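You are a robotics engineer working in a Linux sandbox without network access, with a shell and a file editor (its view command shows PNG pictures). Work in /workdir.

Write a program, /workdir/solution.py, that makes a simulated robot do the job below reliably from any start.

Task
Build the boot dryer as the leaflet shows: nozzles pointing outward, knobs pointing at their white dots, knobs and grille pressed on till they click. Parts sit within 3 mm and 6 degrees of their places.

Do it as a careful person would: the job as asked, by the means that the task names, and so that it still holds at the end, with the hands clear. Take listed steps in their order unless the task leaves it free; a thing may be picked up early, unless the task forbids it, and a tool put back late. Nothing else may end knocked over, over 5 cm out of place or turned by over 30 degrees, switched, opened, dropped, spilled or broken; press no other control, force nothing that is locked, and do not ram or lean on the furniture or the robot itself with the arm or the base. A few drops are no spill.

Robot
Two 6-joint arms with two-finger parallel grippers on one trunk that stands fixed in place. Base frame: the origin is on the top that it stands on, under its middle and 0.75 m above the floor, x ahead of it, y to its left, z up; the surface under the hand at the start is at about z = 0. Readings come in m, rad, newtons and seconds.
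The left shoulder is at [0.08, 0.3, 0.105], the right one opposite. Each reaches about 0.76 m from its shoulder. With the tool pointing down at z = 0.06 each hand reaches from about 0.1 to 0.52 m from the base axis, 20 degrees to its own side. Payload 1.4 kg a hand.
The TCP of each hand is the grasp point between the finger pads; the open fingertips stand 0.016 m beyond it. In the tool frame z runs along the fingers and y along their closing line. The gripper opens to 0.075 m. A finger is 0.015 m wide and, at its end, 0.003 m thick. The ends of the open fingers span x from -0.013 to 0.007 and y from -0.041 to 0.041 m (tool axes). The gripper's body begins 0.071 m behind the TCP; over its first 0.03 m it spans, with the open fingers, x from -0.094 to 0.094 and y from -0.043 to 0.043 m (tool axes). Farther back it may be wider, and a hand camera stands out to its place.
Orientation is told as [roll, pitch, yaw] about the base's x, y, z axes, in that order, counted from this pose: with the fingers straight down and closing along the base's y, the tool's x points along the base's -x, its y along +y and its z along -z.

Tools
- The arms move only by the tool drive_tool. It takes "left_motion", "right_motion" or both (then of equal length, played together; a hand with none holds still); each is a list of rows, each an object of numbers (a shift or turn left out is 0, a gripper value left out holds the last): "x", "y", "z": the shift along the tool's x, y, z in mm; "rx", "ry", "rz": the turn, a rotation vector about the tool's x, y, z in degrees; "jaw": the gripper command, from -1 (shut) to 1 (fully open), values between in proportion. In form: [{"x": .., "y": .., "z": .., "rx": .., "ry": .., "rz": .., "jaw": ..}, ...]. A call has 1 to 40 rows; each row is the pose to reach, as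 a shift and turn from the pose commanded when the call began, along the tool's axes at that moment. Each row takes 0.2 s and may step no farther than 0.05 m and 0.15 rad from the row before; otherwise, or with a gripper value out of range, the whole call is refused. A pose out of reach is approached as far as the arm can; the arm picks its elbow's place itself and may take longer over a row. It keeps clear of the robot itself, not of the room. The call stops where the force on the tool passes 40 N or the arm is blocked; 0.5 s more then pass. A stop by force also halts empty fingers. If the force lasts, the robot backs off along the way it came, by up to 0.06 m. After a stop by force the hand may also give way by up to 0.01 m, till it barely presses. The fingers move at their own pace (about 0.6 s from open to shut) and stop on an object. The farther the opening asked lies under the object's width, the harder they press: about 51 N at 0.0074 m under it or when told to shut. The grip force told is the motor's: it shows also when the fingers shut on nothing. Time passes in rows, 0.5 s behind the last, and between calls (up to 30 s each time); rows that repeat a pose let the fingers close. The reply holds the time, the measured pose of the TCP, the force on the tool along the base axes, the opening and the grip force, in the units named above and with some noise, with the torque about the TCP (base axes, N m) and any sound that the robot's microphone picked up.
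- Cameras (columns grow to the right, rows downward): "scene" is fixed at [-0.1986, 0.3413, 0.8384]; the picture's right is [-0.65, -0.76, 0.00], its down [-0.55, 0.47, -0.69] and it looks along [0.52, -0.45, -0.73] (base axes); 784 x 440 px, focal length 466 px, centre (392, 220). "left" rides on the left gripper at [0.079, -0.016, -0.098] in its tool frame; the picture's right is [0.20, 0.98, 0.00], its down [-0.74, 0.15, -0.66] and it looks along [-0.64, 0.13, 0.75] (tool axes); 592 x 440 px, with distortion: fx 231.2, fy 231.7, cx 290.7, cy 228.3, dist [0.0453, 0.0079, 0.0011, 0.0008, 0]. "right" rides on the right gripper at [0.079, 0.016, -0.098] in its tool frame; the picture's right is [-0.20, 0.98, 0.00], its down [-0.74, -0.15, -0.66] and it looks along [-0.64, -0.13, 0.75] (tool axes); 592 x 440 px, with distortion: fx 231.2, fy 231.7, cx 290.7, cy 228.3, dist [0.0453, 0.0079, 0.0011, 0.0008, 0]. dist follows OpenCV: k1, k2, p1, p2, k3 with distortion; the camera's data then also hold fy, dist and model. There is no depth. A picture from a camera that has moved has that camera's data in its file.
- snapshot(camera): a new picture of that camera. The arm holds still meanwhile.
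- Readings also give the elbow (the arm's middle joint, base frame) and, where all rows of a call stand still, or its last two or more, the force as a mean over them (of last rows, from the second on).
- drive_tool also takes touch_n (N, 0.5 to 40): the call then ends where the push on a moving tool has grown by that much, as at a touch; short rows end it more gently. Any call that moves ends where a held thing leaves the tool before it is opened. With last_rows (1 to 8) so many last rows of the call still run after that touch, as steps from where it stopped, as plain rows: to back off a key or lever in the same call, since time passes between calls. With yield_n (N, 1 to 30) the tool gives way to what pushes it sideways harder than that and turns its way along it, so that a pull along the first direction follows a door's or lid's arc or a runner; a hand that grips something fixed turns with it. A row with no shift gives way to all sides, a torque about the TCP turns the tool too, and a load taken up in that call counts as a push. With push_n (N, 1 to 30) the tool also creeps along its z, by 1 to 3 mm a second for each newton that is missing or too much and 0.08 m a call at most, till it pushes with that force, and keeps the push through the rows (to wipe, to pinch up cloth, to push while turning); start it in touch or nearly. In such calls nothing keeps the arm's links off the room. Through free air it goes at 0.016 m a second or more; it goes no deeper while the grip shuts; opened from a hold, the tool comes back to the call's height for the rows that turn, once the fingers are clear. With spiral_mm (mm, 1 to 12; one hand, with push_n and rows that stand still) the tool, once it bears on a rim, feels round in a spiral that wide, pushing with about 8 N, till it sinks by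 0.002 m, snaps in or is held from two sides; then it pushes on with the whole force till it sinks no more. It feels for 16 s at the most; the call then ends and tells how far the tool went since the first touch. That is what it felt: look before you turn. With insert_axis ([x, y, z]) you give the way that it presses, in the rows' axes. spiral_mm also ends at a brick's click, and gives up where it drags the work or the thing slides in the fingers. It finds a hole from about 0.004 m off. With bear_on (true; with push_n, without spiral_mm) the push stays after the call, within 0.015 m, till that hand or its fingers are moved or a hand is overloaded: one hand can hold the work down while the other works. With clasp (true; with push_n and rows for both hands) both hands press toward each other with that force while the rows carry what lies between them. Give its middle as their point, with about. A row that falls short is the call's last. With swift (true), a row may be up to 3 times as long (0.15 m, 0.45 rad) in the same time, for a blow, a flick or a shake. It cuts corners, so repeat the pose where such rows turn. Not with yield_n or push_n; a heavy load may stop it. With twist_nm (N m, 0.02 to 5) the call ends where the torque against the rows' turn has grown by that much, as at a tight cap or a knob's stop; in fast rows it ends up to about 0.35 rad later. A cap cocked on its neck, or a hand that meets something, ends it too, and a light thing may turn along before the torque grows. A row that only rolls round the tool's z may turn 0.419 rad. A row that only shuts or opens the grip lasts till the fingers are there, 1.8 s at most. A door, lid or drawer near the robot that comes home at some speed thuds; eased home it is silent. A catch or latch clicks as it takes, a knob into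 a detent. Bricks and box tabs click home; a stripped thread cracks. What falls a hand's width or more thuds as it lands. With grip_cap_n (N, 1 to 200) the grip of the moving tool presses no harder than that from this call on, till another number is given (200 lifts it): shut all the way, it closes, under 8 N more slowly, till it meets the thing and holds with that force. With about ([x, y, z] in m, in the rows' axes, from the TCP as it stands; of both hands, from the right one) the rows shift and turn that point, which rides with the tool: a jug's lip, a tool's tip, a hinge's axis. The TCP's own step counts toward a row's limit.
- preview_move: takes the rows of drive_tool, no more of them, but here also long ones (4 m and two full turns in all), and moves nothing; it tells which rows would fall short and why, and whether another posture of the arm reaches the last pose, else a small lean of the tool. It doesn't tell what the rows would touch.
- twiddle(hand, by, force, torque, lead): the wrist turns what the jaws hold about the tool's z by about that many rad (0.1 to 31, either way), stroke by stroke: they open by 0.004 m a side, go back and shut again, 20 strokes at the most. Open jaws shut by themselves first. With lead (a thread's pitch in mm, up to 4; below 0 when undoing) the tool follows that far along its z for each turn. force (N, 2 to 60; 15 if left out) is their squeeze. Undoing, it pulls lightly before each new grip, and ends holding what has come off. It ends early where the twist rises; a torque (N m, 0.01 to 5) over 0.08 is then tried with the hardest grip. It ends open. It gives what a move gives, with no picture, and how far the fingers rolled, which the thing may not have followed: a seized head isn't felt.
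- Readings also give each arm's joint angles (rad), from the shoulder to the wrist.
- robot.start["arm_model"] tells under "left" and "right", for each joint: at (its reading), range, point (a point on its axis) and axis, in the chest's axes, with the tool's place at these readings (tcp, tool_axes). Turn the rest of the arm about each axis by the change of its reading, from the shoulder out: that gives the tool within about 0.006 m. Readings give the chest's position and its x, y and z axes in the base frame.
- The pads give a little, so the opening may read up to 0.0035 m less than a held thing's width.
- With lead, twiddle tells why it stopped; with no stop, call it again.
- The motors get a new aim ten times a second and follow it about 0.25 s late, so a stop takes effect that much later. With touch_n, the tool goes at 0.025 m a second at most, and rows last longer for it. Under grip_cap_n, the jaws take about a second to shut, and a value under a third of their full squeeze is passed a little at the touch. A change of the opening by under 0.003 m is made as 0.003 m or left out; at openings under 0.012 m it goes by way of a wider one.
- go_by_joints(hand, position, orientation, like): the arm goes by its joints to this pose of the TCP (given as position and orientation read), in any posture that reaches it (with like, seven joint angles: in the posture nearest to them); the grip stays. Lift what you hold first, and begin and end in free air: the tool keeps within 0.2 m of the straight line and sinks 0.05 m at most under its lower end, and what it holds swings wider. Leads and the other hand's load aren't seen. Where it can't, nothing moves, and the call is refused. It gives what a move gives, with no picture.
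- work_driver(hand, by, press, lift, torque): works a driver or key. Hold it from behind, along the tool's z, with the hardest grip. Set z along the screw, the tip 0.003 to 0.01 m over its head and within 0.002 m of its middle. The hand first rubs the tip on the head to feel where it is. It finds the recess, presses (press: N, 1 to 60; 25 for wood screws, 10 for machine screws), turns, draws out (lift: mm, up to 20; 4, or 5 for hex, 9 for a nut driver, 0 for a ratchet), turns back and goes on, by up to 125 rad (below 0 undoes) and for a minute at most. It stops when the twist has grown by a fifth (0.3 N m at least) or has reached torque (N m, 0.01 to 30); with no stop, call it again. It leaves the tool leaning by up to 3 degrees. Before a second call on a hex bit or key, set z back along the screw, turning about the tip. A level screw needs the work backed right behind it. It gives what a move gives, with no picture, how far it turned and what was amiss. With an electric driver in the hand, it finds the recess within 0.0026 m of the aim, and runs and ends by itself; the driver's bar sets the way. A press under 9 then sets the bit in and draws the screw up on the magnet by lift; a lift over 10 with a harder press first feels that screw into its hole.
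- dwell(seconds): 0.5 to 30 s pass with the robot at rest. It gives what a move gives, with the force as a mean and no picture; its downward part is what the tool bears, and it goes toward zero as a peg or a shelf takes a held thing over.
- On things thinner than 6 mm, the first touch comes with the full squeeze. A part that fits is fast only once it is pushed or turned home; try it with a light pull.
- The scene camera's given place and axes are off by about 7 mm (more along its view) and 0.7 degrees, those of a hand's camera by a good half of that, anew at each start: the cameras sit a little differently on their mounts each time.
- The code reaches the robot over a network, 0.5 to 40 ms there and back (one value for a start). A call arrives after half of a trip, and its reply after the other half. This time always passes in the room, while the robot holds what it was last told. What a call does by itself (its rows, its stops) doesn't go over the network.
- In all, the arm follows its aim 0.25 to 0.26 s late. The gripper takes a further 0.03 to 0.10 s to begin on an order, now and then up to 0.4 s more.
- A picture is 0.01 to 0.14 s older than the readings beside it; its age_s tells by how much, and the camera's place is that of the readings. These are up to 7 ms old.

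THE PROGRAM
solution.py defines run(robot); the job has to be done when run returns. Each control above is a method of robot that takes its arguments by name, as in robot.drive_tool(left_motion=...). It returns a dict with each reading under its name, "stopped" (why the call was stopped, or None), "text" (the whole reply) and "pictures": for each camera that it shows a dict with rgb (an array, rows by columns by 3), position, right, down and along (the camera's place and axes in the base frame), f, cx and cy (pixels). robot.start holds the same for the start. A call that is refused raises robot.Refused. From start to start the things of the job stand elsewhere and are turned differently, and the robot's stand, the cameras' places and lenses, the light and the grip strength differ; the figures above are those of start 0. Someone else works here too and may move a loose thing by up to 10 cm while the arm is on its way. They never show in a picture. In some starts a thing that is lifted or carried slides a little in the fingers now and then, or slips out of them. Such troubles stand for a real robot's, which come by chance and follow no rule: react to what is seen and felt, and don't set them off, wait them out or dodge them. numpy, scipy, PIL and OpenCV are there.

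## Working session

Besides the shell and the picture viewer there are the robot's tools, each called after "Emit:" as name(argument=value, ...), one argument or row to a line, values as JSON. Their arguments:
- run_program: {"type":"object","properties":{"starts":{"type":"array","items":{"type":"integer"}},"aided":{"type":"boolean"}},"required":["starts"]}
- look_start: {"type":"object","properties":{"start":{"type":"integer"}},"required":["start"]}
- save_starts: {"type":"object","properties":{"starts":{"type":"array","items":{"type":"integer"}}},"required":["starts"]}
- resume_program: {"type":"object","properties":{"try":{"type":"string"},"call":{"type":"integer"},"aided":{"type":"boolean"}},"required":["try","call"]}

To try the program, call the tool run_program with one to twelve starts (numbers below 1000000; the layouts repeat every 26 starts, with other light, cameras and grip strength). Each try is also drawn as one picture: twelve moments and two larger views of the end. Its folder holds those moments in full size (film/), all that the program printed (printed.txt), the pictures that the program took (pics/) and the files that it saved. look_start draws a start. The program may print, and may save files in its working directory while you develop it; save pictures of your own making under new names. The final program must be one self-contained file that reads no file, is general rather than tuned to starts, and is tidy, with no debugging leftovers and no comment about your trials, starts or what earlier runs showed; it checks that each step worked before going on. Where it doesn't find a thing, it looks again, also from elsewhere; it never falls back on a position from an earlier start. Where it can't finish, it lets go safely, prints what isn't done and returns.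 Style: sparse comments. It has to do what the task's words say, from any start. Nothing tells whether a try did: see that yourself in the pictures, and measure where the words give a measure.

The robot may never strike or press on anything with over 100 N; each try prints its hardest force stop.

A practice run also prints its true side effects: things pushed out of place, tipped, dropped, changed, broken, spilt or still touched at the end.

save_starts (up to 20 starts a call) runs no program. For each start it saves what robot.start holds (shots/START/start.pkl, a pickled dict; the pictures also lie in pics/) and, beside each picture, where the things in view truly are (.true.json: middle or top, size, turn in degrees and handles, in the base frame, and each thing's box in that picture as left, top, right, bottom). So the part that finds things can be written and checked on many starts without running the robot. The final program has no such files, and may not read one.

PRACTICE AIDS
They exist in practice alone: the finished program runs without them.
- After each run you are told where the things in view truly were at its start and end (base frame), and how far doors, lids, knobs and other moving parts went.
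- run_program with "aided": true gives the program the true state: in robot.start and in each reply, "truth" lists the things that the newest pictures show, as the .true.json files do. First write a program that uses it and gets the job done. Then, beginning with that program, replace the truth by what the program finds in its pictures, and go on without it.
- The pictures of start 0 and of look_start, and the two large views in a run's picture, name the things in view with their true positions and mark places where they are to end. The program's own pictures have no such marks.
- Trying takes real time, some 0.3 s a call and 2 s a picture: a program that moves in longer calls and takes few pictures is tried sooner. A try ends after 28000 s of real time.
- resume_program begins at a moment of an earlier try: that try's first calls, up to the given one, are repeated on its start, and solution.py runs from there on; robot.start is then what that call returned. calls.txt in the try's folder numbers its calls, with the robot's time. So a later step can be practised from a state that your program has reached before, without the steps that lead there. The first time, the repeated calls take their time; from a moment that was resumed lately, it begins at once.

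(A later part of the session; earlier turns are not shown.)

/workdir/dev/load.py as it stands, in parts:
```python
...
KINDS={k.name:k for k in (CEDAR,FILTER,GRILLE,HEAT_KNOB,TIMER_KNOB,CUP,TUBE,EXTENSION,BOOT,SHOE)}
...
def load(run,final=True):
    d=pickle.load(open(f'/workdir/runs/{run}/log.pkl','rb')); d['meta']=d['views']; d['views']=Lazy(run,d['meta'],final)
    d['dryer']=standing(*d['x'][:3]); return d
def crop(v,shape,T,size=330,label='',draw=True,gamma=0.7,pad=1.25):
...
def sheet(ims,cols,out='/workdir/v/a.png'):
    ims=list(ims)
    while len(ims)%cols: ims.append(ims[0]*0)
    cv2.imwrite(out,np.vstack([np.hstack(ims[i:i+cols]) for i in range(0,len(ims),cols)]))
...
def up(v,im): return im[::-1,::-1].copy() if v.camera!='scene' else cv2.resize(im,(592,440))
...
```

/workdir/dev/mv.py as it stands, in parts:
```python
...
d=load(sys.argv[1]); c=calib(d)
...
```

```bash
cd /workdir; grep -v "^      " runs/027_start89/debug.txt | cut -c1-220 | tail -20; cat dev/t14.py dev/t17.py dev/t21.py
```

```text
    sight 13 left True [-0.2 -1.9  1.1 -0.3  0.1 -0. ] 0.62 520
    sight 14 left True [ 1.8  1.3 -1.   0.2 -0.   0.3] 0.57 584
    sight 15 left True [-0.2 -0.5  0.6  0.   0.  -0. ] 0.65 503
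    sight 16 scene True [-15.1   9.9 -12.9   0.4   0.6   0.1] 0.66 337
126s detect: missing [] doubtful 777 views [0, 1, 2, 3, 4, 5, 6, 7, 8, 9, 10, 11, 12, 13, 14, 15, 16, 17, 18, 19, 20, 21, 22, 23, 24, 25, 26] [('shoe nozzle', [263.0, -382.0, 0.0], 0), ('air tube', [442.0, -357.0, 0.0], 
126s CARRY filter left place from [414. 186.] to [30.  0.] yaw 90 tilt 6 w 6 score 82 keep 17 wall 101
    measure 28 approach filter [ 0.3 -0.3  0.9  0.1 -0.  -0.3] 0.81 120
    measure 29 approach filter [ 0.1 -0.9 -0.9  0.   0.   0.1] 0.79 120
    grasp gap -1.1 force 55.9
    held 30 True [ 0.7 -0.6  1.1  0.  -0.2 -0.9] 0.84 76
    held 31 True [ 0.3  0.   0.3 -0.1 -0.1  1. ] 0.89 75
    sight 31 left True [ 0.9  0.8  0.4  0.2 -0.3  0.2] 0.66 274
    enter True miss [-0.2 -0.9 -9.8]
    home True miss [-0.2 -1.1 -0.9]
    sight 32 left True [ 0.1 -1.4  0.4 -0.1 -0.1 -0. ] 0.64 320
    measure 32 inspect filter [-0.3  0.7  0.5 -0.  -0.1  1.7] 0.8 94
    inspect filter [-0.3  0.7  0.5 -0.  -0.1  1.7] sound True
180s CARRY cedar block right relay from [ -11. -357.] to [  91. -472.] yaw 115 tilt -54 w 40 score 30 keep 5 wall 142
    measure 34 approach cedar block [-1.1 -8.5  0.9 -0.  -0.   1.9] 0.37 55
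!! 198:F ould come too near the robot@approach
from load import *
import time
def routes(s,m):
    arm=s.arms[m.hand]; tool=m.part.pose@m.grip; held=inv(m.grip); out=''
    end=(s.calibration.dryer@m.target if m.place else m.target)@m.grip
    legs=[('a',s.space(m.hand,OPEN),PARKED,arm.joints(overlook(tool,s.leaves_level(m,tool))))]
    if not m.part.place: legs.append(('b',s.space(m.hand,m.hold.width,m.part,held),arm.joints(raised(tool,0.04)),arm.joints(raised(end,(m.place.entry-m.place.seat+16)*MM if m.place else 0.04))))
    for name,sp,a,b in legs:
        t=time.time()
        try: r=sp.route(a,b)
        except Failed: out+=f'<{name} FAIL>'; continue
        L=norm(np.diff(s.calibration.tool(m.hand,densify(np.r_[[a],r],0.05))[:,:3,3],axis=0)).sum()
        if time.time()-t>6 or L>1.3: out+=f'<{name} {time.time()-t:.0f}s {L:.1f}m>'
    return out
def simulate(s,name):
    out=name+':'; t=time.time()
    for step in s.steps:
        for _ in range(12):
            places=[p for p in step if not p.done]
            if not places: break
            m=s.choose(places)
            if not m:
                out+=' NONE:'+places[0].kind.name+str([(p.pose[:2,3]*1000).round() for p in s.parts if p.kind is places[0].kind and not p.place]); p=places[0].part or [p for p in s.parts if p.kind is places[0].kind and not p.place][0]; m=Move(0,p,'x',None,np.eye(4),places[0].pose(),places[0])
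            else: out+=f" {m.part.kind.name[:2]}{m.hand[0].upper()}{'@' if m.part.place else '' if m.place else '>'}{round(np.sign(-m.grip[2,0])*(180-lean(m.grip)/DEG))}{'~'*m.hold.rough}{'!'*round((KEEP_OFF-s.keep_off)/0.006)}"+(f'({(m.score-.06)*1000:.0f})' if m.place and m.score<0.068 else '')
            if m.hold is not None: out+=routes(s,m)
            if m.place:
                m.part.place=m.place; m.place.part=m.part; m.part.pose=s.calibration.dryer@m.target
                off=wrap(heading(m.target)-m.place.yaw,2*np.pi/m.place.kind.turns)/DEG; m.place.done=abs(off)<1
                if not m.place.done: out+=f'[{off:.0f}]'
            else: m.part.pose=m.target
    print(out,f'{time.time()-t:.0f}s',flush=True)
if __name__=='__main__':
  for r in runs(sys.argv[1])[int(sys.argv[2])::2]:
    s,d=offline(r,Builder); D,tr=truth(startof(r)); G=d['dryer']@inv(D)
    try: s.parts=[Part(KINDS[k],P) for k,P in pickle.load(open(f'/tmp/parts_{r}.pkl','rb'))]
    except IOError:
        s.detect()
        for k,P in tr:
            if min([norm((G@P)[:2,3]-p.pose[:2,3]) for p in s.parts if p.kind is k]+[1])>0.012 and k in s.missing(): s.parts.append(Part(k,G@P))
        pickle.dump([(p.kind.name,p.pose) for p in s.parts],open(f'/tmp/parts_{r}.pkl','wb'))
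    simulate(s,r)
from load import *
import core
def world(st):
    start=pickle.load(open(f'/workdir/shots/{st}/start.pkl','rb'))
    s=Builder(SimpleNamespace(start=start)); D,tr=truth(st); s.calibration.x[:3]=D[0,3],D[1,3],heading(D)
    s.fence([View('scene',start['pictures']['scene'])]); s.leaflet=standing(D[0,3]+0.185,D[1,3]); s.room['leaflet']=LEAFLET.blocks_at(s.leaflet)
    s.parts=[Part(k,P) for k,P in tr]
    for a in s.arms.values(): a.q=PARKED.copy()
    return s
if __name__=='__main__':
  for st in range(26):
    if st==7: continue
    s=world(st); out=f'{st} n={len(s.parts)}'
    for p in s.parts:
        d=min(norm(p.pose[:2,3]-[0.06,y]) for y in (0.3,-0.3))
        res=[]
        for s.keep_off in (0.017,0.005,-0.02):
            res.append([round(1000*max(s.rate_take(h,hold,p,*s.parts).max() for hold in p.kind.holds)) for h in s.arms])
        if max(res[0])<5: out+=f' {p.kind.name} {(p.pose[:2,3]*1000).round()} yaw {heading(p.pose)/DEG:.0f} d={d*1000:.0f} {res};'
    print(out,flush=True)
from t17 import *
from t14 import simulate
for st in [k for k in range(26) if k!=7][int(sys.argv[1])::2]:
    s=world(st); s.parts=[]
    for step in s.steps[:6]:
        for p in step:
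            part=Part(p.kind,s.calibration.dryer@p.pose(),p); p.part=part; p.done=True; s.parts.append(part)
    s.parts+=[Part(k,P) for k,P in truth(st)[1] if k in (BOOT,SHOE)]
    for k in s.missing(): s.parts.append(Part(k,s.free_spots(Part(k,np.eye(4)),50)[0]@np.eye(4)))
    simulate(s,str(st))
```

```bash
cd /workdir; ls runs | awk -F_ '{printf "%s ",$0}'; echo; grep -h "CARRY cedar" runs/02[0-6]*/debug.txt | grep -v "keep 17" | cut -c1-200; echo; grep  "CARRY cedar\|near the robot\|GUARD" runs/027_start78/debug.txt | cut -c1-200 | head -40; ls runs/027_start78; sed -n 1,5p runs/027_start78/calls.txt | cut -c1-300
```

```text
003_start1 004_start1 005_start1 006_start1 007_start1 008_start1 009_start1 010_start1 011_start0 011_start18 012_start27 012_start31 012_start34 012_start35 012_start36 012_start38 012_start39 012_start41 012_start43 012_start45 013_start1 014_start1 015_start1 015_start18 015_start3 015_start5 016_start1 016_start18 016_start3 016_start5 017_start1 017_start3 018_start1 019_start1 019_start18 019_start3 019_start5 020_start52 020_start54 020_start60 020_start61 020_start62 020_start63 020_start64 020_start65 020_start67 020_start69 021_start63 022_start63 023_start65 024_start65 025_start0 026_start0 027_start78 027_start80 027_start81 027_start84 027_start86 027_start88 027_start89 027_start91 027_start93 027_start94 
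178s CARRY cedar block right relay from [ 132. -261.] to [ 170. -147.] yaw -94 tilt -6 w 40 score 30 keep 12 wall 177
187s CARRY cedar block right relay from [ 130. -261.] to [ 113. -153.] yaw 117 tilt -24 w 40 score 35 keep 5 wall 191
158s CARRY cedar block right relay from [  -8. -360.] to [   7. -481.] yaw -27 tilt -6 w 14 score 30 keep 12 wall 155
172s CARRY cedar block right relay from [  -9. -359.] to [ 105. -496.] yaw -8 tilt -18 w 14 score 30 keep 5 wall 172
178s CARRY cedar block right relay from [ -10. -357.] to [   1. -501.] yaw 1 tilt -24 w 14 score 28 keep 5 wall 186
184s CARRY cedar block right relay from [ -10. -358.] to [   2. -475.] yaw 9 tilt -12 w 14 score 31 keep 12 wall 201
191s CARRY cedar block right relay from [  -9. -359.] to [  23. -459.] yaw 24 tilt -12 w 14 score 36 keep 5 wall 212
197s CARRY cedar block right relay from [  -9. -358.] to [  80. -512.] yaw 111 tilt -54 w 40 score 28 keep 5 wall 221
225s CARRY cedar block right relay from [  -9. -358.] to [  16. -452.] yaw -42 tilt -6 w 14 score 37 keep 5 wall 245

587s CARRY cedar block right relay from [ 129. -257.] to [ 139. -185.] yaw 89 tilt -6 w 40 score 31 keep 5 wall 568
!! 597:F ould come too near the robot@approach
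597s CARRY cedar block right relay from [ 129. -258.] to [  51. -123.] yaw 122 tilt -24 w 40 score 29 keep 5 wall 581
!! 603:F ould come too near the robot@approach
603s CARRY cedar block right relay from [ 128. -257.] to [  56. -127.] yaw 113 tilt -30 w 40 score 6 keep 5 wall 589
619s CARRY cedar block right relay from [ 128. -257.] to [ 153. -180.] yaw 95 tilt -6 w 40 score 30 keep 5 wall 609
!! 627:F ould come too near the robot@approach
627s CARRY cedar block right relay from [ 130. -259.] to [ 102. -130.] yaw 153 tilt -24 w 40 score 30 keep 5 wall 621
!! 632:F ould come too near the robot@approach
632s CARRY cedar block right relay from [ 128. -257.] to [ 105. -149.] yaw 140 tilt -30 w 40 score 29 keep 5 wall 631
!! 637:F ould come too near the robot@approach
637s CARRY cedar block right relay from [ 128. -258.] to [ 178. -205.] yaw -114 tilt -6 w 40 score 31 keep 5 wall 643
!! 645:F ould come too near the robot@approach
645s CARRY cedar block right relay from [ 129. -259.] to [  52. -142.] yaw 148 tilt -24 w 40 score 29 keep 5 wall 654
!! 650:F ould come too near the robot@approach
650s CARRY cedar block right relay from [ 128. -257.] to [ 161. -157.] yaw 103 tilt -6 w 40 score 31 keep 5 wall 664
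!! 658:F ould come too near the robot@approach
658s CARRY cedar block right relay from [ 129. -259.] to [ 103. -141.] yaw 101 tilt -24 w 40 score 29 keep 5 wall 675
!! 663:F ould come too near the robot@approach
663s CARRY cedar block right relay from [ 128. -257.] to [  82. -151.] yaw 130 tilt -30 w 40 score 7 keep 5 wall 683
679s CARRY cedar block right relay from [ 128. -257.] to [ 170. -216.] yaw -144 tilt -6 w 40 score 31 keep 5 wall 704
!! 687:F ould come too near the robot@approach
687s CARRY cedar block right relay from [ 130. -259.] to [ 112. -133.] yaw 66 tilt -18 w 40 score 31 keep 5 wall 717
692s CARRY cedar block right relay from [ 128. -258.] to [ 168. -139.] yaw -137 tilt -30 w 40 score 30 keep 5 wall 727
!! 697:F ould come too near the robot@approach
697s CARRY cedar block right relay from [ 128. -258.] to [ 177. -224.] yaw -124 tilt -6 w 40 score 31 keep 5 wall 739
!! 704:F ould come too near the robot@approach
704s CARRY cedar block right relay from [ 130. -259.] to [ 119. -127.] yaw -130 tilt -18 w 40 score 31 keep 5 wall 750
!! 710:F ould come too near the robot@approach
710s CARRY cedar block right relay from [ 128. -258.] to [ 164. -165.] yaw -143 tilt -30 w 40 score 30 keep 5 wall 760
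!! 715:F ould come too near the robot@approach
715s CARRY cedar block right relay from [ 128. -258.] to [ 157. -162.] yaw -121 tilt -6 w 40 score 30 keep 5 wall 773
!! 722:F ould come too near the robot@approach
722s CARRY cedar block right relay from [ 129. -259.] to [ 141. -146.] yaw -151 tilt -18 w 40 score 30 keep 5 wall 785
728s CARRY cedar block right relay from [ 128. -258.] to [ 140. -145.] yaw -171 tilt -30 w 40 score 30 keep 5 wall 795
!! 733:F ould come too near the robot@approach
733s CARRY cedar block right relay from [ 128. -258.] to [ 139. -153.] yaw -119 tilt -6 w 40 score 31 keep 5 wall 806
!! 740:F ould come too near the robot@approach
740s CARRY cedar block right relay from [ 129. -259.] to [  70. -146.] yaw 145 tilt -30 w 40 score 29 keep 5 wall 818
!! 746:F ould come too near the robot@approach
calls.txt
debug.txt
film
film.png
log.pkl
pics
printed.txt
solution.py
v
1 1.4 s drive_tool
2 2.7 s drive_tool
3 3.5 s go_by_joints
4 5.8 s drive_tool
5 6.5 s go_by_joints
```

```bash
cd /workdir; for r in 020_start52 020_start54 020_start63 021_start63 022_start63 025_start0 026_start0; do echo == $r; grep -A14 "CARRY cedar" runs/$r/debug.txt | grep -v "^      settle" | cut -c1-260 | head -24; done; grep -h "^      text" runs/02[0-7]*/debug.txt | cut -c1-330 | sed 's/[0-9]\+/N/g' | sort | uniq -c | sort -rn | head -20
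```

```text
== 020_start52
178s CARRY cedar block right relay from [ 132. -261.] to [ 170. -147.] yaw -94 tilt -6 w 40 score 30 keep 12 wall 177
    measure 35 approach cedar block [-0.1  2.2 -0.9 -0.   0.   0.4] 0.35 70
    measure 35 review timer knob [-1.5 -0.2 -0.9  0.   0.  -0.6] 0.67 61
!! 187:F ould come too near the robot@approach
187s CARRY cedar block right relay from [ 130. -261.] to [ 113. -153.] yaw 117 tilt -24 w 40 score 35 keep 5 wall 191
    measure 37 approach cedar block [ 0.5  0.7 -0.4 -0.   0.  -0.1] 0.65 40
    measure 37 review timer knob [-1.   0.2  0.3  0.  -0.  -0.9] 0.78 61
    measure 38 approach cedar block [-0.4 -0.6 -0.  -0.1 -0.  -0. ] 0.48 70
    grasp gap -1.0 force 50.9
    held 39 True [-1.   1.4  1.   0.9  0.3  0. ] 0.58 34
    held 40 True [ 0.3 -0.  -0.4  0.  -0.1 -0. ] 0.6 35
      press 4 [ 2.   2.4 -1.9] z 21.1 F [1.2, 1.0, 7.8] False
    measure 41 put_down cedar block [-0.2 -4.5 -1.2 -0.   0.  -0.3] 0.5 70
214s CARRY cedar block right place from [ 117. -151.] to [97.  0.] yaw 90 tilt 12 w 40 score 85 keep 17 wall 219
    measure 43 approach cedar block [ 0.1 -1.3  1.2 -0.   0.  -0.5] 0.48 55
    measure 44 approach cedar block [ 0.4  0.8  0.9 -0.   0.   0.4] 0.48 55
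    grasp gap -1.0 force 50.6
    held 45 True [-0.4 -0.   0.2 -0.8 -0.  -0.2] 0.7 48
    held 46 True [ 0.2  0.2  0.6 -1.1 -0.3 -0.3] 0.8 49
    sight 46 right True [-0.5  0.1 -0.3  0.1 -0.1  0.1] 0.49 231
    enter True miss [ 1.1  0.7 -9.8]
      press 5 [0.4 0.1 0.2] z 28.8 F [0.7, 0.7, 9.5] False
    home True miss [ 1.1  0.6 -0.3]
    sight 47 right True [ 0.7 -0.3 -0.1  0.1 -0.1  0. ] 0.49 235
== 020_start54
112s CARRY cedar block left place from [ 100. -171.] to [97.  0.] yaw -90 tilt 30 w 40 score 71 keep 17 wall 115
    measure 30 approach cedar block [-0.6  1.5  1.5  0.   0.   3. ] 0.58 50
    measure 30 review timer knob [ 0.9 -2.2 -0.3 -0.  -0.   2.1] 0.71 35
    measure 31 approach cedar block [-0.1 -0.1 -1.3  0.   0.   0.3] 0.55 70
    grasp gap 0.0 force 52.3
    held 32 True [ 0.2  1.6 -0.3  1.1  0.6 -0.4] 0.78 55
!! 148:STOP stopped in row 16 (left hand): the held thing left the tool; the commanded pose is now the measured 
      text ['heard: thud', 'stopped in row 16 (left hand): the held thing left the tool; the commanded pose is now the measured one']
!! 148:lose cedar block in feel
!! 148:F k slipped out of the fingers@go
160s detect: missing [] doubtful 14004 [('air tube', [410.0, 293.0], 0), ('shoe nozzle', [341.0, 431.0], 0), ('timer knob', [180.0, -157.0], 0), ('boot nozzle', [456.0, -319.0], 0), ('air tube', [323.0, -201.0], 0), ('shoe nozzle', [388.0, -136.0], 0), ('air t
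160s CARRY cedar block left place from [ 152. -163.] to [97.  0.] yaw -90 tilt 30 w 40 score 79 keep 17 wall 148
    measure 36 approach cedar block NONE 0.25 31
!! 170:unseen cedar block in approach #36
!! 170:lose cedar block in approach
!! 171:replan cedar block
181s detect: missing ['cedar block'] doubtful 17905 [('air tube', [410.0, 293.0], 0), ('shoe nozzle', [341.0, 431.0], 0), ('timer knob', [180.0, -157.0], 0), ('boot nozzle', [456.0, -319.0], 0), ('air tube', [323.0, -201.0], 0), ('shoe nozzle', [388.0, -136.0]
200s detect: missing ['cedar block'] doubtful 7589 [('air tube', [410.0, 293.0], 0), ('shoe nozzle', [341.0, 431.0], 0), ('timer knob', [180.0, -157.0], 0), ('boot nozzle', [456.0, -319.0], 0), ('air tube', [323.0, -201.0], 0), ('shoe nozzle', [388.0, -136.0],
219s detect: missing ['cedar block'] doubtful 4053 [('air tube', [410.0, 293.0], 0), ('shoe nozzle', [341.0, 431.0], 0), ('timer knob', [180.0, -157.0], 0), ('boot nozzle', [456.0, -319.0], 0), ('air tube', [323.0, -201.0], 0), ('shoe nozzle', [388.0, -136.0],
238s detect: missing ['cedar block'] doubtful 2007 [('air tube', [410.0, 293.0], 0), ('shoe nozzle', [341.0, 431.0], 0), ('timer knob', [180.0, -157.0], 0), ('boot nozzle', [456.0, -319.0], 0), ('air tube', [323.0, -201.0], 0), ('shoe nozzle', [388.0, -136.0],
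259s detect: missing ['cedar block'] doubtful 1566 [('air tube', [410.0, 293.0], 0), ('shoe nozzle', [341.0, 431.0], 0), ('timer knob', [180.0, -157.0], 0), ('boot nozzle', [456.0, -319.0], 0), ('air tube', [323.0, -201.0], 0), ('shoe nozzle', [388.0, -136.0],
259s CARRY filter left relay from [159. 330.] to [216. 319.] yaw 106 tilt -6 w 48 score 26 keep 17 wall 219
    measure 52 approach filter [-2.1 -0.2  1.8 -0.   0.   0.7] 0.83 121
    measure 52 review boot nozzle [ 0.4  0.6  1.6 -0.   0.  -0.1] 0.58 81
== 020_start63
158s CARRY cedar block right relay from [  -8. -360.] to [   7. -481.] yaw -27 tilt -6 w 14 score 30 keep 12 wall 155
    measure 34 approach cedar block [ 1.   0.3 -0.7  0.1  0.  -2.5] 0.52 70
!! 172:F ould come too near the robot@approach
172s CARRY cedar block right relay from [  -9. -359.] to [ 105. -496.] yaw -8 tilt -18 w 14 score 30 keep 5 wall 172
    measure 36 approach cedar block [ 1.1  1.1 -0.7  0.1  0.   3.1] 0.57 55
!! 178:replan cedar block
178s CARRY cedar block right relay from [ -10. -357.] to [   1. -501.] yaw 1 tilt -24 w 14 score 28 keep 5 wall 186
    measure 38 approach cedar block [-0.3 -0.2 -0.8  0.1  0.   0.1] 0.55 47
!! 184:F ould come too near the robot@approach
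184s CARRY cedar block right relay from [ -10. -358.] to [   2. -475.] yaw 9 tilt -12 w 14 score 31 keep 12 wall 201
    measure 40 approach cedar block [-0.9 -0.4 -0.1  0.1 -0.  -3.2] 0.55 70
!! 191:F ould come too near the robot@approach
191s CARRY cedar block right relay from [  -9. -359.] to [  23. -459.] yaw 24 tilt -12 w 14 score 36 keep 5 wall 212
    measure 42 approach cedar block [ 0.7  0.  -0.4  0.1 -0.  -0.3] 0.52 68
!! 197:F ould come too near the robot@approach
197s CARRY cedar block right relay from [  -9. -358.] to [  80. -512.] yaw 111 tilt -54 w 40 score 28 keep 5 wall 221
    measure 44 approach cedar block [-1.5 -2.4  0.4 -0.   0.   0.7] 0.55 55
    measure 45 approach cedar block [ 1.3  1.7  1.6 -0.   0.   0.5] 0.48 70
!! 225:F ot get round the cedar block@g
225s CARRY cedar block right relay from [  -9. -358.] to [  16. -452.] yaw -42 tilt -6 w 14 score 37 keep 5 wall 245
    measure 47 approach cedar block NONE 0.02 70
!! 246:unseen cedar block in approach #47
!! 246:lose cedar block in approach
!! 247:replan cedar block
== 021_start63
== 022_start63
== 025_start0
== 026_start0
     30       text ['heard: snap']
     15       text ["right hand out of reach, approached as far as the arm can: row N (row N: the arm would meet the robot's body; short by N.N m and N.N rad)"]
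      2       text ['heard: thud']
      1       text ['the right forearm leant on something, up to N N']
      1       text ['the right forearm leant on something, up to N N', 'stopped in row N (right hand): the arm was blocked; the commanded pose is now the measured one']
      1       text ['stopped in row N (right hand): the held thing left the tool; the commanded pose is now the measured one']
      1       text ['stopped in row N (right hand): the arm was blocked; the commanded pose is now the measured one']
      1       text ['heard: thud', 'stopped in row N (left hand): the held thing left the tool; the commanded pose is now the measured one']
      1       text ["left hand out of reach, approached as far as the arm can: row N (row N: the arm can't take that pose from this posture; short by N.N m and N.N rad)"]grep: runs/021_start63/debug.txt: No such file or directory
grep: runs/022_start63/debug.txt: No such file or directory
grep: runs/025_start0/debug.txt: No such file or directory
grep: runs/026_start0/debug.txt: No such file or directory
```

```bash
cd /workdir; cat runs/025_start0/printed.txt | cut -c1-300 | head -40; cat runs/026_start0/printed.txt | cut -c1-300 | head -40; cat dev/t45.py; ls -la dev/guard* dev/prev_rows.pkl
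```

```text
0
1848
from load import *
r=sys.argv[1]; d=load(r); c=calib(d); D,tr=truth(startof(r)); x,y=float(sys.argv[2]),float(sys.argv[3])
k,T=min(tr,key=lambda t:norm(t[1][:2,3]-[x,y])); print(k.name,T[:2,3]*1000,heading(T)/DEG)
prev={}
for m in d['moves']:
    h=m['hand']
    if h in prev:
        q=densify(np.array([prev[h],m['q']]),0.01); sp=Space(c,h,[],m['gap']); ce,ra=sp.balls(c.frames(h,q)); dist=distance(k.shape.blocks_at(T),ce)-ra
        if dist.min()<0.02:
            i=dist.min(0).argmin(); n=sum(len(b) for b in ARM_BALLS.values())
            print(f"{m['t']:.0f} {h} {m['who']} {dist.min()*1000:.1f}",i,(sp.tool_balls[i-n]*1000).round() if i>=n else '',m['F'])
    prev[h]=m['q']
-rw-r--r-- 1 agent agent  355726 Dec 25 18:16 dev/guard_b.pkl
-rw-r--r-- 1 agent agent 5446939 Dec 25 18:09 dev/guard_in.pkl
-rw-r--r-- 1 agent agent     504 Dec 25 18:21 dev/guard_x.npy
-rw-r--r-- 1 agent agent  178915 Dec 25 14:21 dev/prev_rows.pkl
```

```bash
cd /workdir/dev; for f in t46 t47 t48 t49 t50; do echo "#### $f"; cat $f.py | cut -c1-260; done; diff /tmp/src_backup_ctx7/50_space.py ../src/50_space.py
```

```text
#### t46
from load import *
ims=[]
for r in runs(sys.argv[1]):
    d=load(r,False); last=-9
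    for i,e in enumerate(d['meta']):
        for name,T,who,sh in e['notes']:
            if who=='held' and name.startswith(sys.argv[2]) and sh<float(sys.argv[3]):
                if i>last+1 or sh<0.45: ims.append(crop(d['views'][i],KINDS[name].shape,T,250,f'{r[9:]} #{i} {sh:.2f}',gamma=0.55,pad=1.1))
                last=i
print(len(ims)); sheet(ims[:24],6)
#### t47
from load import *
import collections,time
import core
_d=core.distance
core.distance=lambda b,p,reach=0.12:_d(b,p,reach)
c=Calibration(); rng=np.random.default_rng(1); out={}
for hand in SHOULDER:
    why=collections.Counter(); L=[]; t=time.time()
    while len(L)<900 and time.time()-t<200:
        gap=(0.02,0.045,0.075)[len(L)//300]; sp=Space(c,hand,[],gap,keep_off=0)
        N=3000; base=SHOULDER[hand][:3,3]*[1,1,0]
        pos=np.where(rng.random((N,1))<0.75,base+rng.uniform([-0.17,-0.2,0],[0.2,0.2,0],(N,3)),rng.uniform([-0.12,-0.15,0],[0.15,0.15,0],(N,3)))+np.outer(0.01+0.2*rng.random(N)**2.5,Z)
        end=pointing(pos,rng.uniform(-np.pi,np.pi,N),rng.uniform(-0.7,1.1,N)); qe=solve_joints(SHOULDER[hand],end)
        ok=joint_room(hand,qe)>0.04; end,qe=end[ok],qe[ok]; cl=sp.clearance(qe); ok=(cl<0.003)&(cl>-0.02)&(sp.height(qe)>0); end=end[ok]
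        for E in end[:40]:
            way=unit(rng.normal(0,1,(12,3))+0.7*unit(Z-E[:3,2])); st=solve_joints(SHOULDER[hand],shift(0.06*way)@E); g=joint_room(hand,st)>0.03
            if not g.any(): why['j0']+=1; continue
            cl=sp.clearance(st[g]); way=way[g][cl.argmax()]
            line=shift(np.linspace(0.06,0,13)[:,None]*way)@E; q=solve_joints(SHOULDER[hand],line)
            if (joint_room(hand,q)<0.03).any() or np.abs(np.diff(q,axis=0)).max()>0.1: why['j']+=1; continue
            if cl.max()<0.03: why['c']+=1; continue
            high=q[0].copy(); high[1:]=PARKED[1:]
            path=np.r_[np.linspace(PARKED,high,11)[1:],np.linspace(high,q[0],17)[1:-1]]
            if sp.clearance(path).min()<0.024: why['p']+=1; continue
            L.append((gap,path,line))
    print(hand,len(L),why,Space(c,hand,[],OPEN,keep_off=0).clearance(PARKED[None])); out[hand]=L
pickle.dump(out,open('guard_in.pkl','wb'))
#### t48
from load import *
import re,collections
D=pickle.load(open('../runs/026_start0/guard.pkl','rb')); why=collections.Counter(); B=[]
for hand,gap,line,n,text in D:
    m=re.search(r'\(row (\d+): ([^;]*); short by ([\d.]+) m',text)
    if not m: why[text[:40]]+=1; B.append((hand,gap,line[-1],'free')); continue
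    k=int(m[1])-1-n; why[m[2],'path' if k<0 else 'first' if k==0 else 'line']+=1
    if k>0:
        w=unit(line[0,:3,3]-line[-1,:3,3]); B.append((hand,gap,shift(w*min(float(m[3]),0.005)*0.5+w*0.00125)@line[k],m[2]))
    elif k==0: B.append((hand,gap,line[0],'inside'))
print(why)
c=Calibration(); groups=collections.defaultdict(list)
for hand,gap,T,w in B:
    q=solve_joints(SHOULDER[hand],T); sp=Space(c,hand,[],gap); ce,ra=sp.balls(chain(SHOULDER[hand],q))
    ds=np.array([distance([b],ce[2:],0.2)-ra[2:] for b in STAND]); b,i=np.unravel_index(ds.argmin(),ds.shape)
    bulky=ce[np.isin(ra,(0.020,0.021)),None,:]; own=(norm(bulky-ce[None,:7])-ra[:7]-0.015)
    i+=2; x=(sp.tool_balls[i-10]*1000) if i>=10 else None
    part='arm%d'%i if x is None else 'finger' if x[3]<11.5 else 'palm' if x[3]==20 else 'motor' if x[3]==38 else 'cam'
    key=(w[-14:],['foot','pole','plate','base','plate','base'][b],part) if ds.min()<own.min() else (w[-14:],'own',own.min(0).argmin())
    groups[key].append(min(ds.min(),own.min())*1000)
for k,v in sorted(groups.items(),key=lambda kv:str(kv[0])): print(k,len(v),np.percentile(v,[0,10,50,90,100]))
pickle.dump(B,open('guard_b.pkl','wb'))
#### t49
from load import *
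import re,collections
D=pickle.load(open('../runs/026_start0/guard.pkl','rb')); IN=pickle.load(open('guard_in.pkl','rb')); IN=IN['left']+IN['right']
def radial(q): return chain(np.eye(4),q)[4][...,:2,3]
rows=[]
for (hand,gap,line,n,text),(_,path,_) in zip(D,IN):
    m=re.search(r'\(row (\d+): ([^;]*); short by ([\d.]+) m',text); k=int(m[1])-1 if m else 99
    q=np.r_[path,[solve_joints(SHOULDER[hand],line[0])]]; w=radial(q); r=w[:,0]*np.cos(q[:,0])+w[:,1]*np.sin(q[:,0])
    rows.append((r.min(),k<=n and m[2],np.abs(np.diff(q,axis=0)).max(),r[min(k,n)],q[min(k,n)]))
for lo,hi in ((-1,0),(0,0.01),(0.01,0.02),(0.02,0.03),(0.03,0.04),(0.04,0.06),(0.06,0.08),(0.08,0.1),(0.1,1)):
    s=[r for r in rows if lo<=r[0]<hi]; print(lo,hi,len(s),collections.Counter(r[1] and r[1][:10] for r in s))
for r in [r for r in rows if r[1] and 'joint' in r[1] and r[0]>0.03][:12]: print(r[1][:10],round(r[2],2),round(r[3],3),np.array2string(r[4],precision=2))
#### t50
from load import *
from scipy.optimize import least_squares
import collections
B=[b for b in pickle.load(open('guard_b.pkl','rb'))]
kind=np.array([0 if b[3]=='free' else 2 if b[3]=='inside' else 1 for b in B]); side=np.array([-1 if b[0]=='left' else 1 for b in B]); gap=np.array([b[1] for b in B])*1000
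F=np.array([chain(SHOULDER[b[0]],solve_joints(SHOULDER[b[0]],b[2])) for b in B]); F[...,:3,3]*=1000
root=np.array([SHOULDER[b[0]] for b in B]); root[:,:3,3]*=1000
P=dict(m=15,px0=-94,px1=10,py=43,pz0=-101,pz1=-71,pc=2,cx=82,cy=16,cz=-101,chx=21,chy=21,chz=12,mr=38,mz=-130,wr=46,w3=54,
 post_x=63,post_r=40,post_top=70,pl0=38,pl1=82,ply=90,plz=43,l0=-40,l1=45,ly0=-40,ly1=40,lz0=-40,lz1=30,ur=40,uy=0,ux=0,foot_r=37,foot_z=36,foot_x=0,foot_y=0,ox=20,oy=0,sx=-0.386,sy=0,pr=12,fw=0,ftip=16,fx=6,fr=-68,fy=24)
names=list(P); x0=np.array([P[k] for k in names],float); scale=np.array([0.2 if k in('sx','sy') else 12. for k in names])
def sbox(p,lo,hi,c=0):
    d=np.abs(p-(np.add(lo,hi))/2)-(np.subtract(hi,lo))/2+c; return norm(d.clip(0))+d.max(-1).clip(None,0)-c
def scyl(p,x,y,r,z0,z1):
    a=np.hypot(p[...,0]-x,p[...,1]-y)-r; b=np.abs(p[...,2]-(z0+z1)/2)-(z1-z0)/2; return np.hypot(a.clip(0),b.clip(0))+np.maximum(a,b).clip(None,0)
G=grid(*[np.linspace(0,1,5)]*3).reshape(-1,3); G=G[((G==0)|(G==1)).any(1)]
G3=grid(*[np.linspace(0,1,3)]*3).reshape(-1,3)
MR={s:MOUNT[h][:3,:3] for h,s in (('left',-1),('right',1))}
def table(x):
    p=SimpleNamespace(**dict(zip(names,x))); n=len(B); groups={}
    lo=np.array([p.px0,-p.py,p.pz0])+p.pc; hi=np.array([p.px1,p.py,p.pz1])-p.pc
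    groups['palm']=(apply(F[:,-1],lo+G*(hi-lo)),p.pc)
    cam=np.array([(G3*2-1)*[p.chx,p.chy,p.chz]@MR[s].T+[p.cx,p.cy*s,p.cz] for s in (-1,1)])[(side+1)//2]
    groups['cam']=(cam@np.swapaxes(F[:,-1,:3,:3],1,2)+F[:,-1,None,:3,3],0)
    ring=[np.array(v,float) for v in ([(p.fx,0,p.ftip),(2,0,p.ftip),(p.fx,3+p.fw,p.ftip),(2,3+p.fw,p.ftip)],[(p.fx,0,3),(-10,0,6),(p.fx,5+p.fw,3),(-10,5+p.fw,6)],[(10,3,-60),(p.fr,3,-48),(10,p.fy,-58),(p.fr,p.fy,-48)])]
    f=np.concatenate([ring[0]]+[ring[1]+(ring[2]-ring[1])*t for t in np.linspace(0,1,5)]); f=f[None]+gap[:,None,None]*Y/2; f=np.concatenate([f,f*[1,-1,1]],1)
    groups['finger']=(f@np.swapaxes(F[:,-1,:3,:3],1,2)+F[:,-1,None,:3,3],0)
    groups['motor']=(apply(F[:,-1],np.array([[-44,0,p.mz]])),p.mr)
    groups['w8']=(apply(F[:,3],np.array([[-58,0,66.]])),p.wr); groups['w7']=(apply(F[:,3],np.array([[0,0,0.]])),p.w3)
    out={}
    for g,(pts,r) in groups.items():
        def inn(T): return (pts-T[:,None,:3,3])@T[:,:3,:3]
        loc=pts-root[:,None,:3,3]*[0,1,0]; u=inn(F[:,1]); l=inn(F[:,0])
        a=np.array([p.ox,p.oy,50]); dirn=unit(np.array([p.sx,p.sy,1])); t=((pts-a)@dirn).clip(0,800)
        for k,d in dict(post=scyl(loc,p.post_x,0,p.post_r,0,p.post_top),plate=sbox(loc,[p.pl0,-p.ply,0],[p.pl1,p.ply,p.plz]),link=sbox(l,[p.l0,p.ly0,p.lz0],[p.l1,p.ly1,p.lz1],8),
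            upper=norm(u-[p.ux,p.uy,0]-u[...,2:].clip(0,264)*Z)-p.ur,foot=scyl(pts,p.foot_x,p.foot_y,p.foot_r,0,p.foot_z),pole=norm(pts-a-t[...,None]*dirn)-p.pr).items(): out[k,g]=d.min(1)-r-p.m
    return out
def res(x):
    d=np.min(list(table(x).values()),0); d=np.where(kind==0,d.clip(None,0),np.where(kind==2,d.clip(0),d)); return np.r_[d/1.5,(x-x0)/scale*2]
if __name__=='__main__':
    x=x0
    for fs in (4,1.5): x=least_squares(res,x,loss='soft_l1' if fs>2 else 'cauchy',f_scale=fs,x_scale=scale,max_nfev=25,diff_step=None).x
    print({k:round(v,3 if k in('sx','sy') else 1) for k,v in zip(names,x.tolist())}); t=table(x); keys=list(t); d=np.array(list(t.values())); best=d.argmin(0); d=d.min(0)
    print(np.percentile(d[kind==1],[1,5,25,50,75,95,99]),np.percentile(d[kind==0],[0,10,50]),np.percentile(d[kind==2],[50,90,100]))
    for i,k in enumerate(keys):
        s=(best==i)&(kind==1)
        if s.sum()>3: print(k,s.sum(),np.percentile(d[s],[0,10,50,90,100]))
    np.save('guard_x.npy',x)
18a19
>     palm += [(-85, k, -80, 10) for k in (-34, -11, 11, 34)] + [(x, k, -80, 10) for x in (-59, -25, 3) for k in (-34, 34)]
```

```bash
cd /workdir/dev; cat sv.py mv.py | cut -c1-250; cat > t56.py <<'EOF'
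from load import *
ims=[]
for spec in sys.argv[1:]:
    r,ns=spec.split(':'); d=load(r,False)
    for n in ns.split(','):
        v=d['views'][int(n)]
        ims.append(cv2.resize(up(v,v.rgb[...,::-1]),(444,330)))
        for name,T,who,sh in v.notes:
            if name!='dryer' and who!='review': ims.append(cv2.resize(crop(v,KINDS[name].shape,T,330,f'{r[9:]} #{n} {who} {sh:.2f}',pad=1.8),(444,330)))
sheet(ims,4)
EOF
python3 t56.py 027_start89:34 020_start52:35 020_start63:34,44
```

```text
from load import *
# sv.py run n n n ... : whole views with their notes drawn
DR='D' in sys.argv
if DR: sys.argv.remove('D')
def whole(v,draw=True):
    im=(255*(v.rgb[...,::-1]/255.)**0.75).astype('u1').copy()
    for name,T,who,sh in v.notes if draw else ():
        shape=DRYER if name=='dryer' else KINDS[name].shape
        if name=='dryer' and not DR: continue
        e=Edges(v,shape,T,2)
        for p,o,wt in zip(e.uv,e.offset,e.weight): cv2.circle(im,(int(p[0]*4),int(p[1]*4)),3,(0,255,0) if abs(o)<0.8 and wt>0.3 else (0,0,255),-1,cv2.LINE_AA,2)
    im=up(v,im); cv2.putText(im,f'#{v.n}',(3,16),0,0.6,(0,255,255),2); return im
if __name__=='__main__':
    ims=[]
    for a in sys.argv[1:]:
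        if '_' in a: d=load(a,False)
        else: ims.append(cv2.resize(whole(d['views'][int(a)]),None,fx=0.85,fy=0.85,interpolation=cv2.INTER_AREA))
    sheet(ims,3)
from load import *
# mv.py run t0 t1 : moves
d=load(sys.argv[1]); c=calib(d)
for m in d['moves']:
    if float(sys.argv[2])<=m['t']<=float(sys.argv[3]):
        rd=chain(SHOULDER[m['hand']],m['q'])[-1]
        print(f"{m['t']:.1f} {m['hand'][0]} {m['who']:10s} n{m['n']} gap{m['gap']*1000:.0f} tool",(m['tool'][:3,3]*1000).round(0),'short',mm(inv(rd)@m['aim']),'q',np.array2string(m['q'],precision=2),'F',m['F'],m['stopped'] or '')
```

View /workdir/v/a.png

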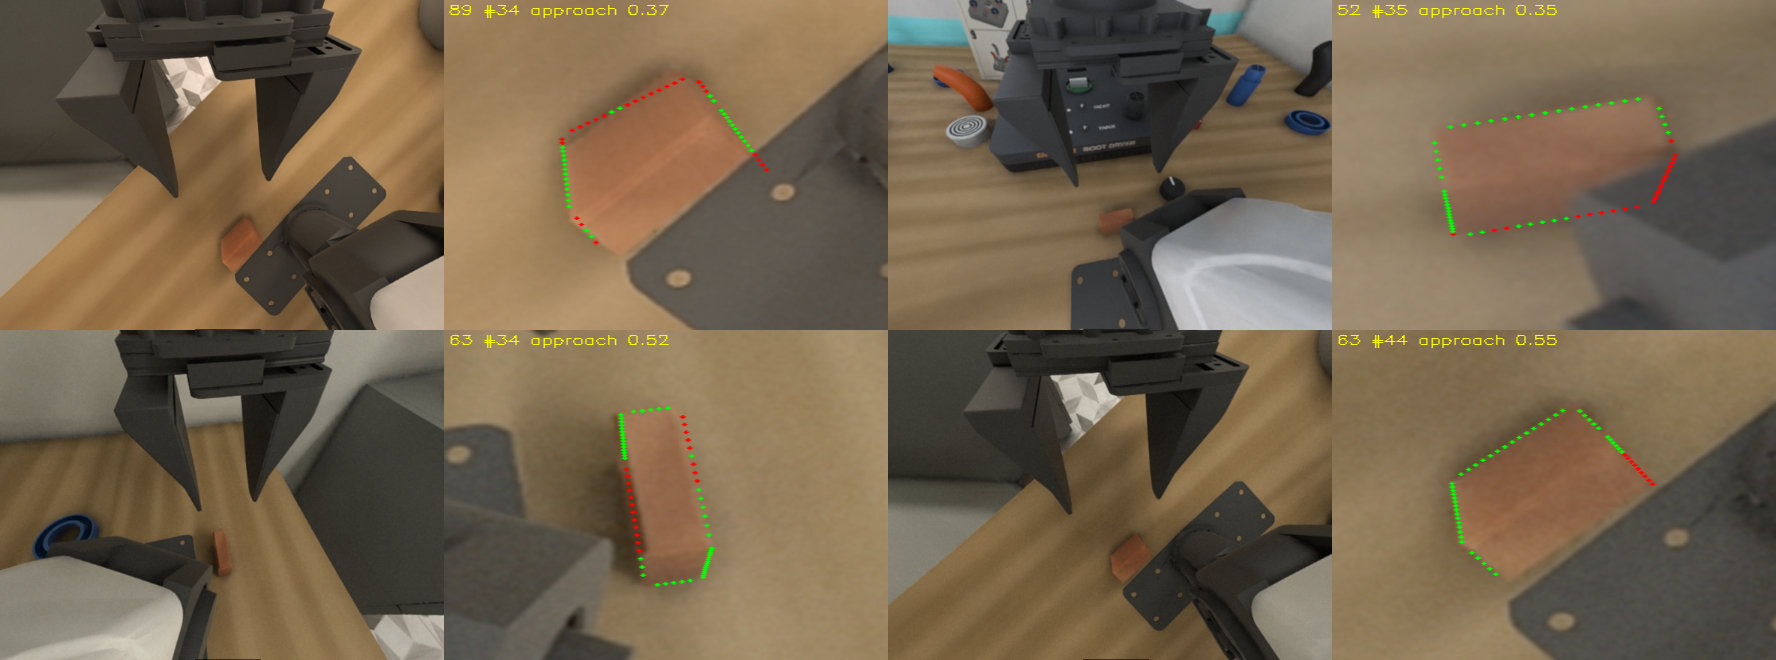

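```bash
cd /workdir/dev; python3 mv.py 020_start63 197 228 | cut -c1-230; grep -A12 "^197s CARRY" ../runs/020_start63/debug.txt | cut -c1-250; python3 sv.py 020_start63 44 45 47 027_start89 34 020_start52 37 38
```

```text
197.4 r follow     n2 gap40 tool [ -15. -381.  128.] short [ 0.1  0.9 -3.2 -0.6 -0.4  1.1] q [-2.03 -0.37  2.14  1.52  0.08 -0.42] F [0.4, 1.6, -1.9] 
204.6 r follow     n8 gap66 tool [ 101. -471.  154.] short [-7.2  1.  -1.9 -0.4 -1.1  0.1] q [-1.38 -0.32  1.95  1.39 -0.14 -0.28] F [0.2, 1.7, -0.8] 
211.0 r follow     n29 gap66 tool [-125. -174.  211.] short [-6.2  7.2 -0.8 -0.7 -0.9 -0.6] q [ 2.18 -0.36  1.83  1.28 -0.48 -0.  ] F [0.6, 0.0, -1.1] 
213.5 r follow     n10 gap66 tool [-116. -283.  117.] short [ 4.8 -3.8  3.7  0.9  1.5  0.9] q [ 2.67 -0.03  1.98  1.44 -0.34  0.13] F [0.4, 0.5, -0.1] 
215.0 r follow     n5 gap66 tool [ -75. -325.   82.] short [ 2.7 -3.3  1.3  1.1  1.8  0.7] q [ 2.89  0.24  2.08  1.52 -0.29  0.17] F [0.6, 0.4, 1.5] 
217.9 r follow     n9 gap66 tool [ -23. -347.   71.] short [-1.8  2.7  2.  -0.7  0.5  0.3] q [ 2.94  0.28  2.28  1.48 -0.32  0.19] F [0.5, 0.5, 0.5] 
219.4 r follow     n3 gap66 tool [ -18. -350.   58.] short [-2.4  2.2  2.2 -0.4  0.5 -0.3] q [ 2.95  0.31  2.32  1.41 -0.33  0.19] F [-0.2, 0.7, 0.8] 
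220.3 r settle     n2 gap66 tool [ -20. -350.   54.] short [-3.6  4.4 -1.4 -0.6 -0.7  0.1] q [ 2.95  0.33  2.32  1.4  -0.33  0.19] F [1.5, 0.4, 0.7] 
221.7 r follow     n4 gap66 tool [ -12. -354.   46.] short [-4.6  2.1  4.6 -0.2 -0.7  0.3] q [ 2.96  0.35  2.36  1.35 -0.34  0.19] F [0.7, 2.9, 4.3] 
222.6 r settle     n2 gap66 tool [ -11. -355.   45.] short [-8.9  3.   3.6 -0.4 -2.2 -0.4] q [ 2.97  0.33  2.37  1.34 -0.34  0.2 ] F [-1.7, 2.8, 3.6] 
223.5 r settle     n2 gap66 tool [ -12. -355.   45.] short [-14.5   1.7   1.6   0.3  -2.8  -1.4] q [ 2.97  0.34  2.36  1.35 -0.34  0.19] F [2.3, 2.1, 5.0] 
224.5 r settle     n2 gap66 tool [ -11. -354.   45.] short [-10.2  -0.5   5.5  -0.1  -1.7   0.4] q [ 2.97  0.35  2.36  1.35 -0.34  0.19] F [-1.5, 2.5, 6.3] 
225.4 r follow     n9 gap66 tool [ -11. -354.   45.] short [  5.6   2.6 -49.6  -0.6  -6.   -2.3] q [ 2.96  0.35  2.36  1.35 -0.34  0.19] F [-1.5, 1.2, 5.9] 
197s CARRY cedar block right relay from [  -9. -358.] to [  80. -512.] yaw 111 tilt -54 w 40 score 28 keep 5 wall 221
    measure 44 approach cedar block [-1.5 -2.4  0.4 -0.   0.   0.7] 0.55 55
    measure 45 approach cedar block [ 1.3  1.7  1.6 -0.   0.   0.5] 0.48 70
      settle True [-0.4  0.1  1.7] [0.1 0.5 0.1]
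      settle False [-2.3 -0.  -4.4] [0.3 1.1 0.1]
!! 225:F ot get round the cedar block@g
225s CARRY cedar block right relay from [  -9. -358.] to [  16. -452.] yaw -42 tilt -6 w 14 score 37 keep 5 wall 245
    measure 47 approach cedar block NONE 0.02 70
!! 246:unseen cedar block in approach #47
!! 246:lose cedar block in approach
!! 247:replan cedar block
      text ['heard: thud']
256s detect: missing ['cedar block'] doubtful 17928 [('shoe nozzle', [208.0, 184.0], 0), ('shoe nozzle', [261.0, -383.0], 0), ('drip cup', [563.0, 258.0], 0), ('drip cup', [361.0, -502.0], 0), ('drip cup', [175.0, -427.0], 0), ('air tube', [366.0, 32
```

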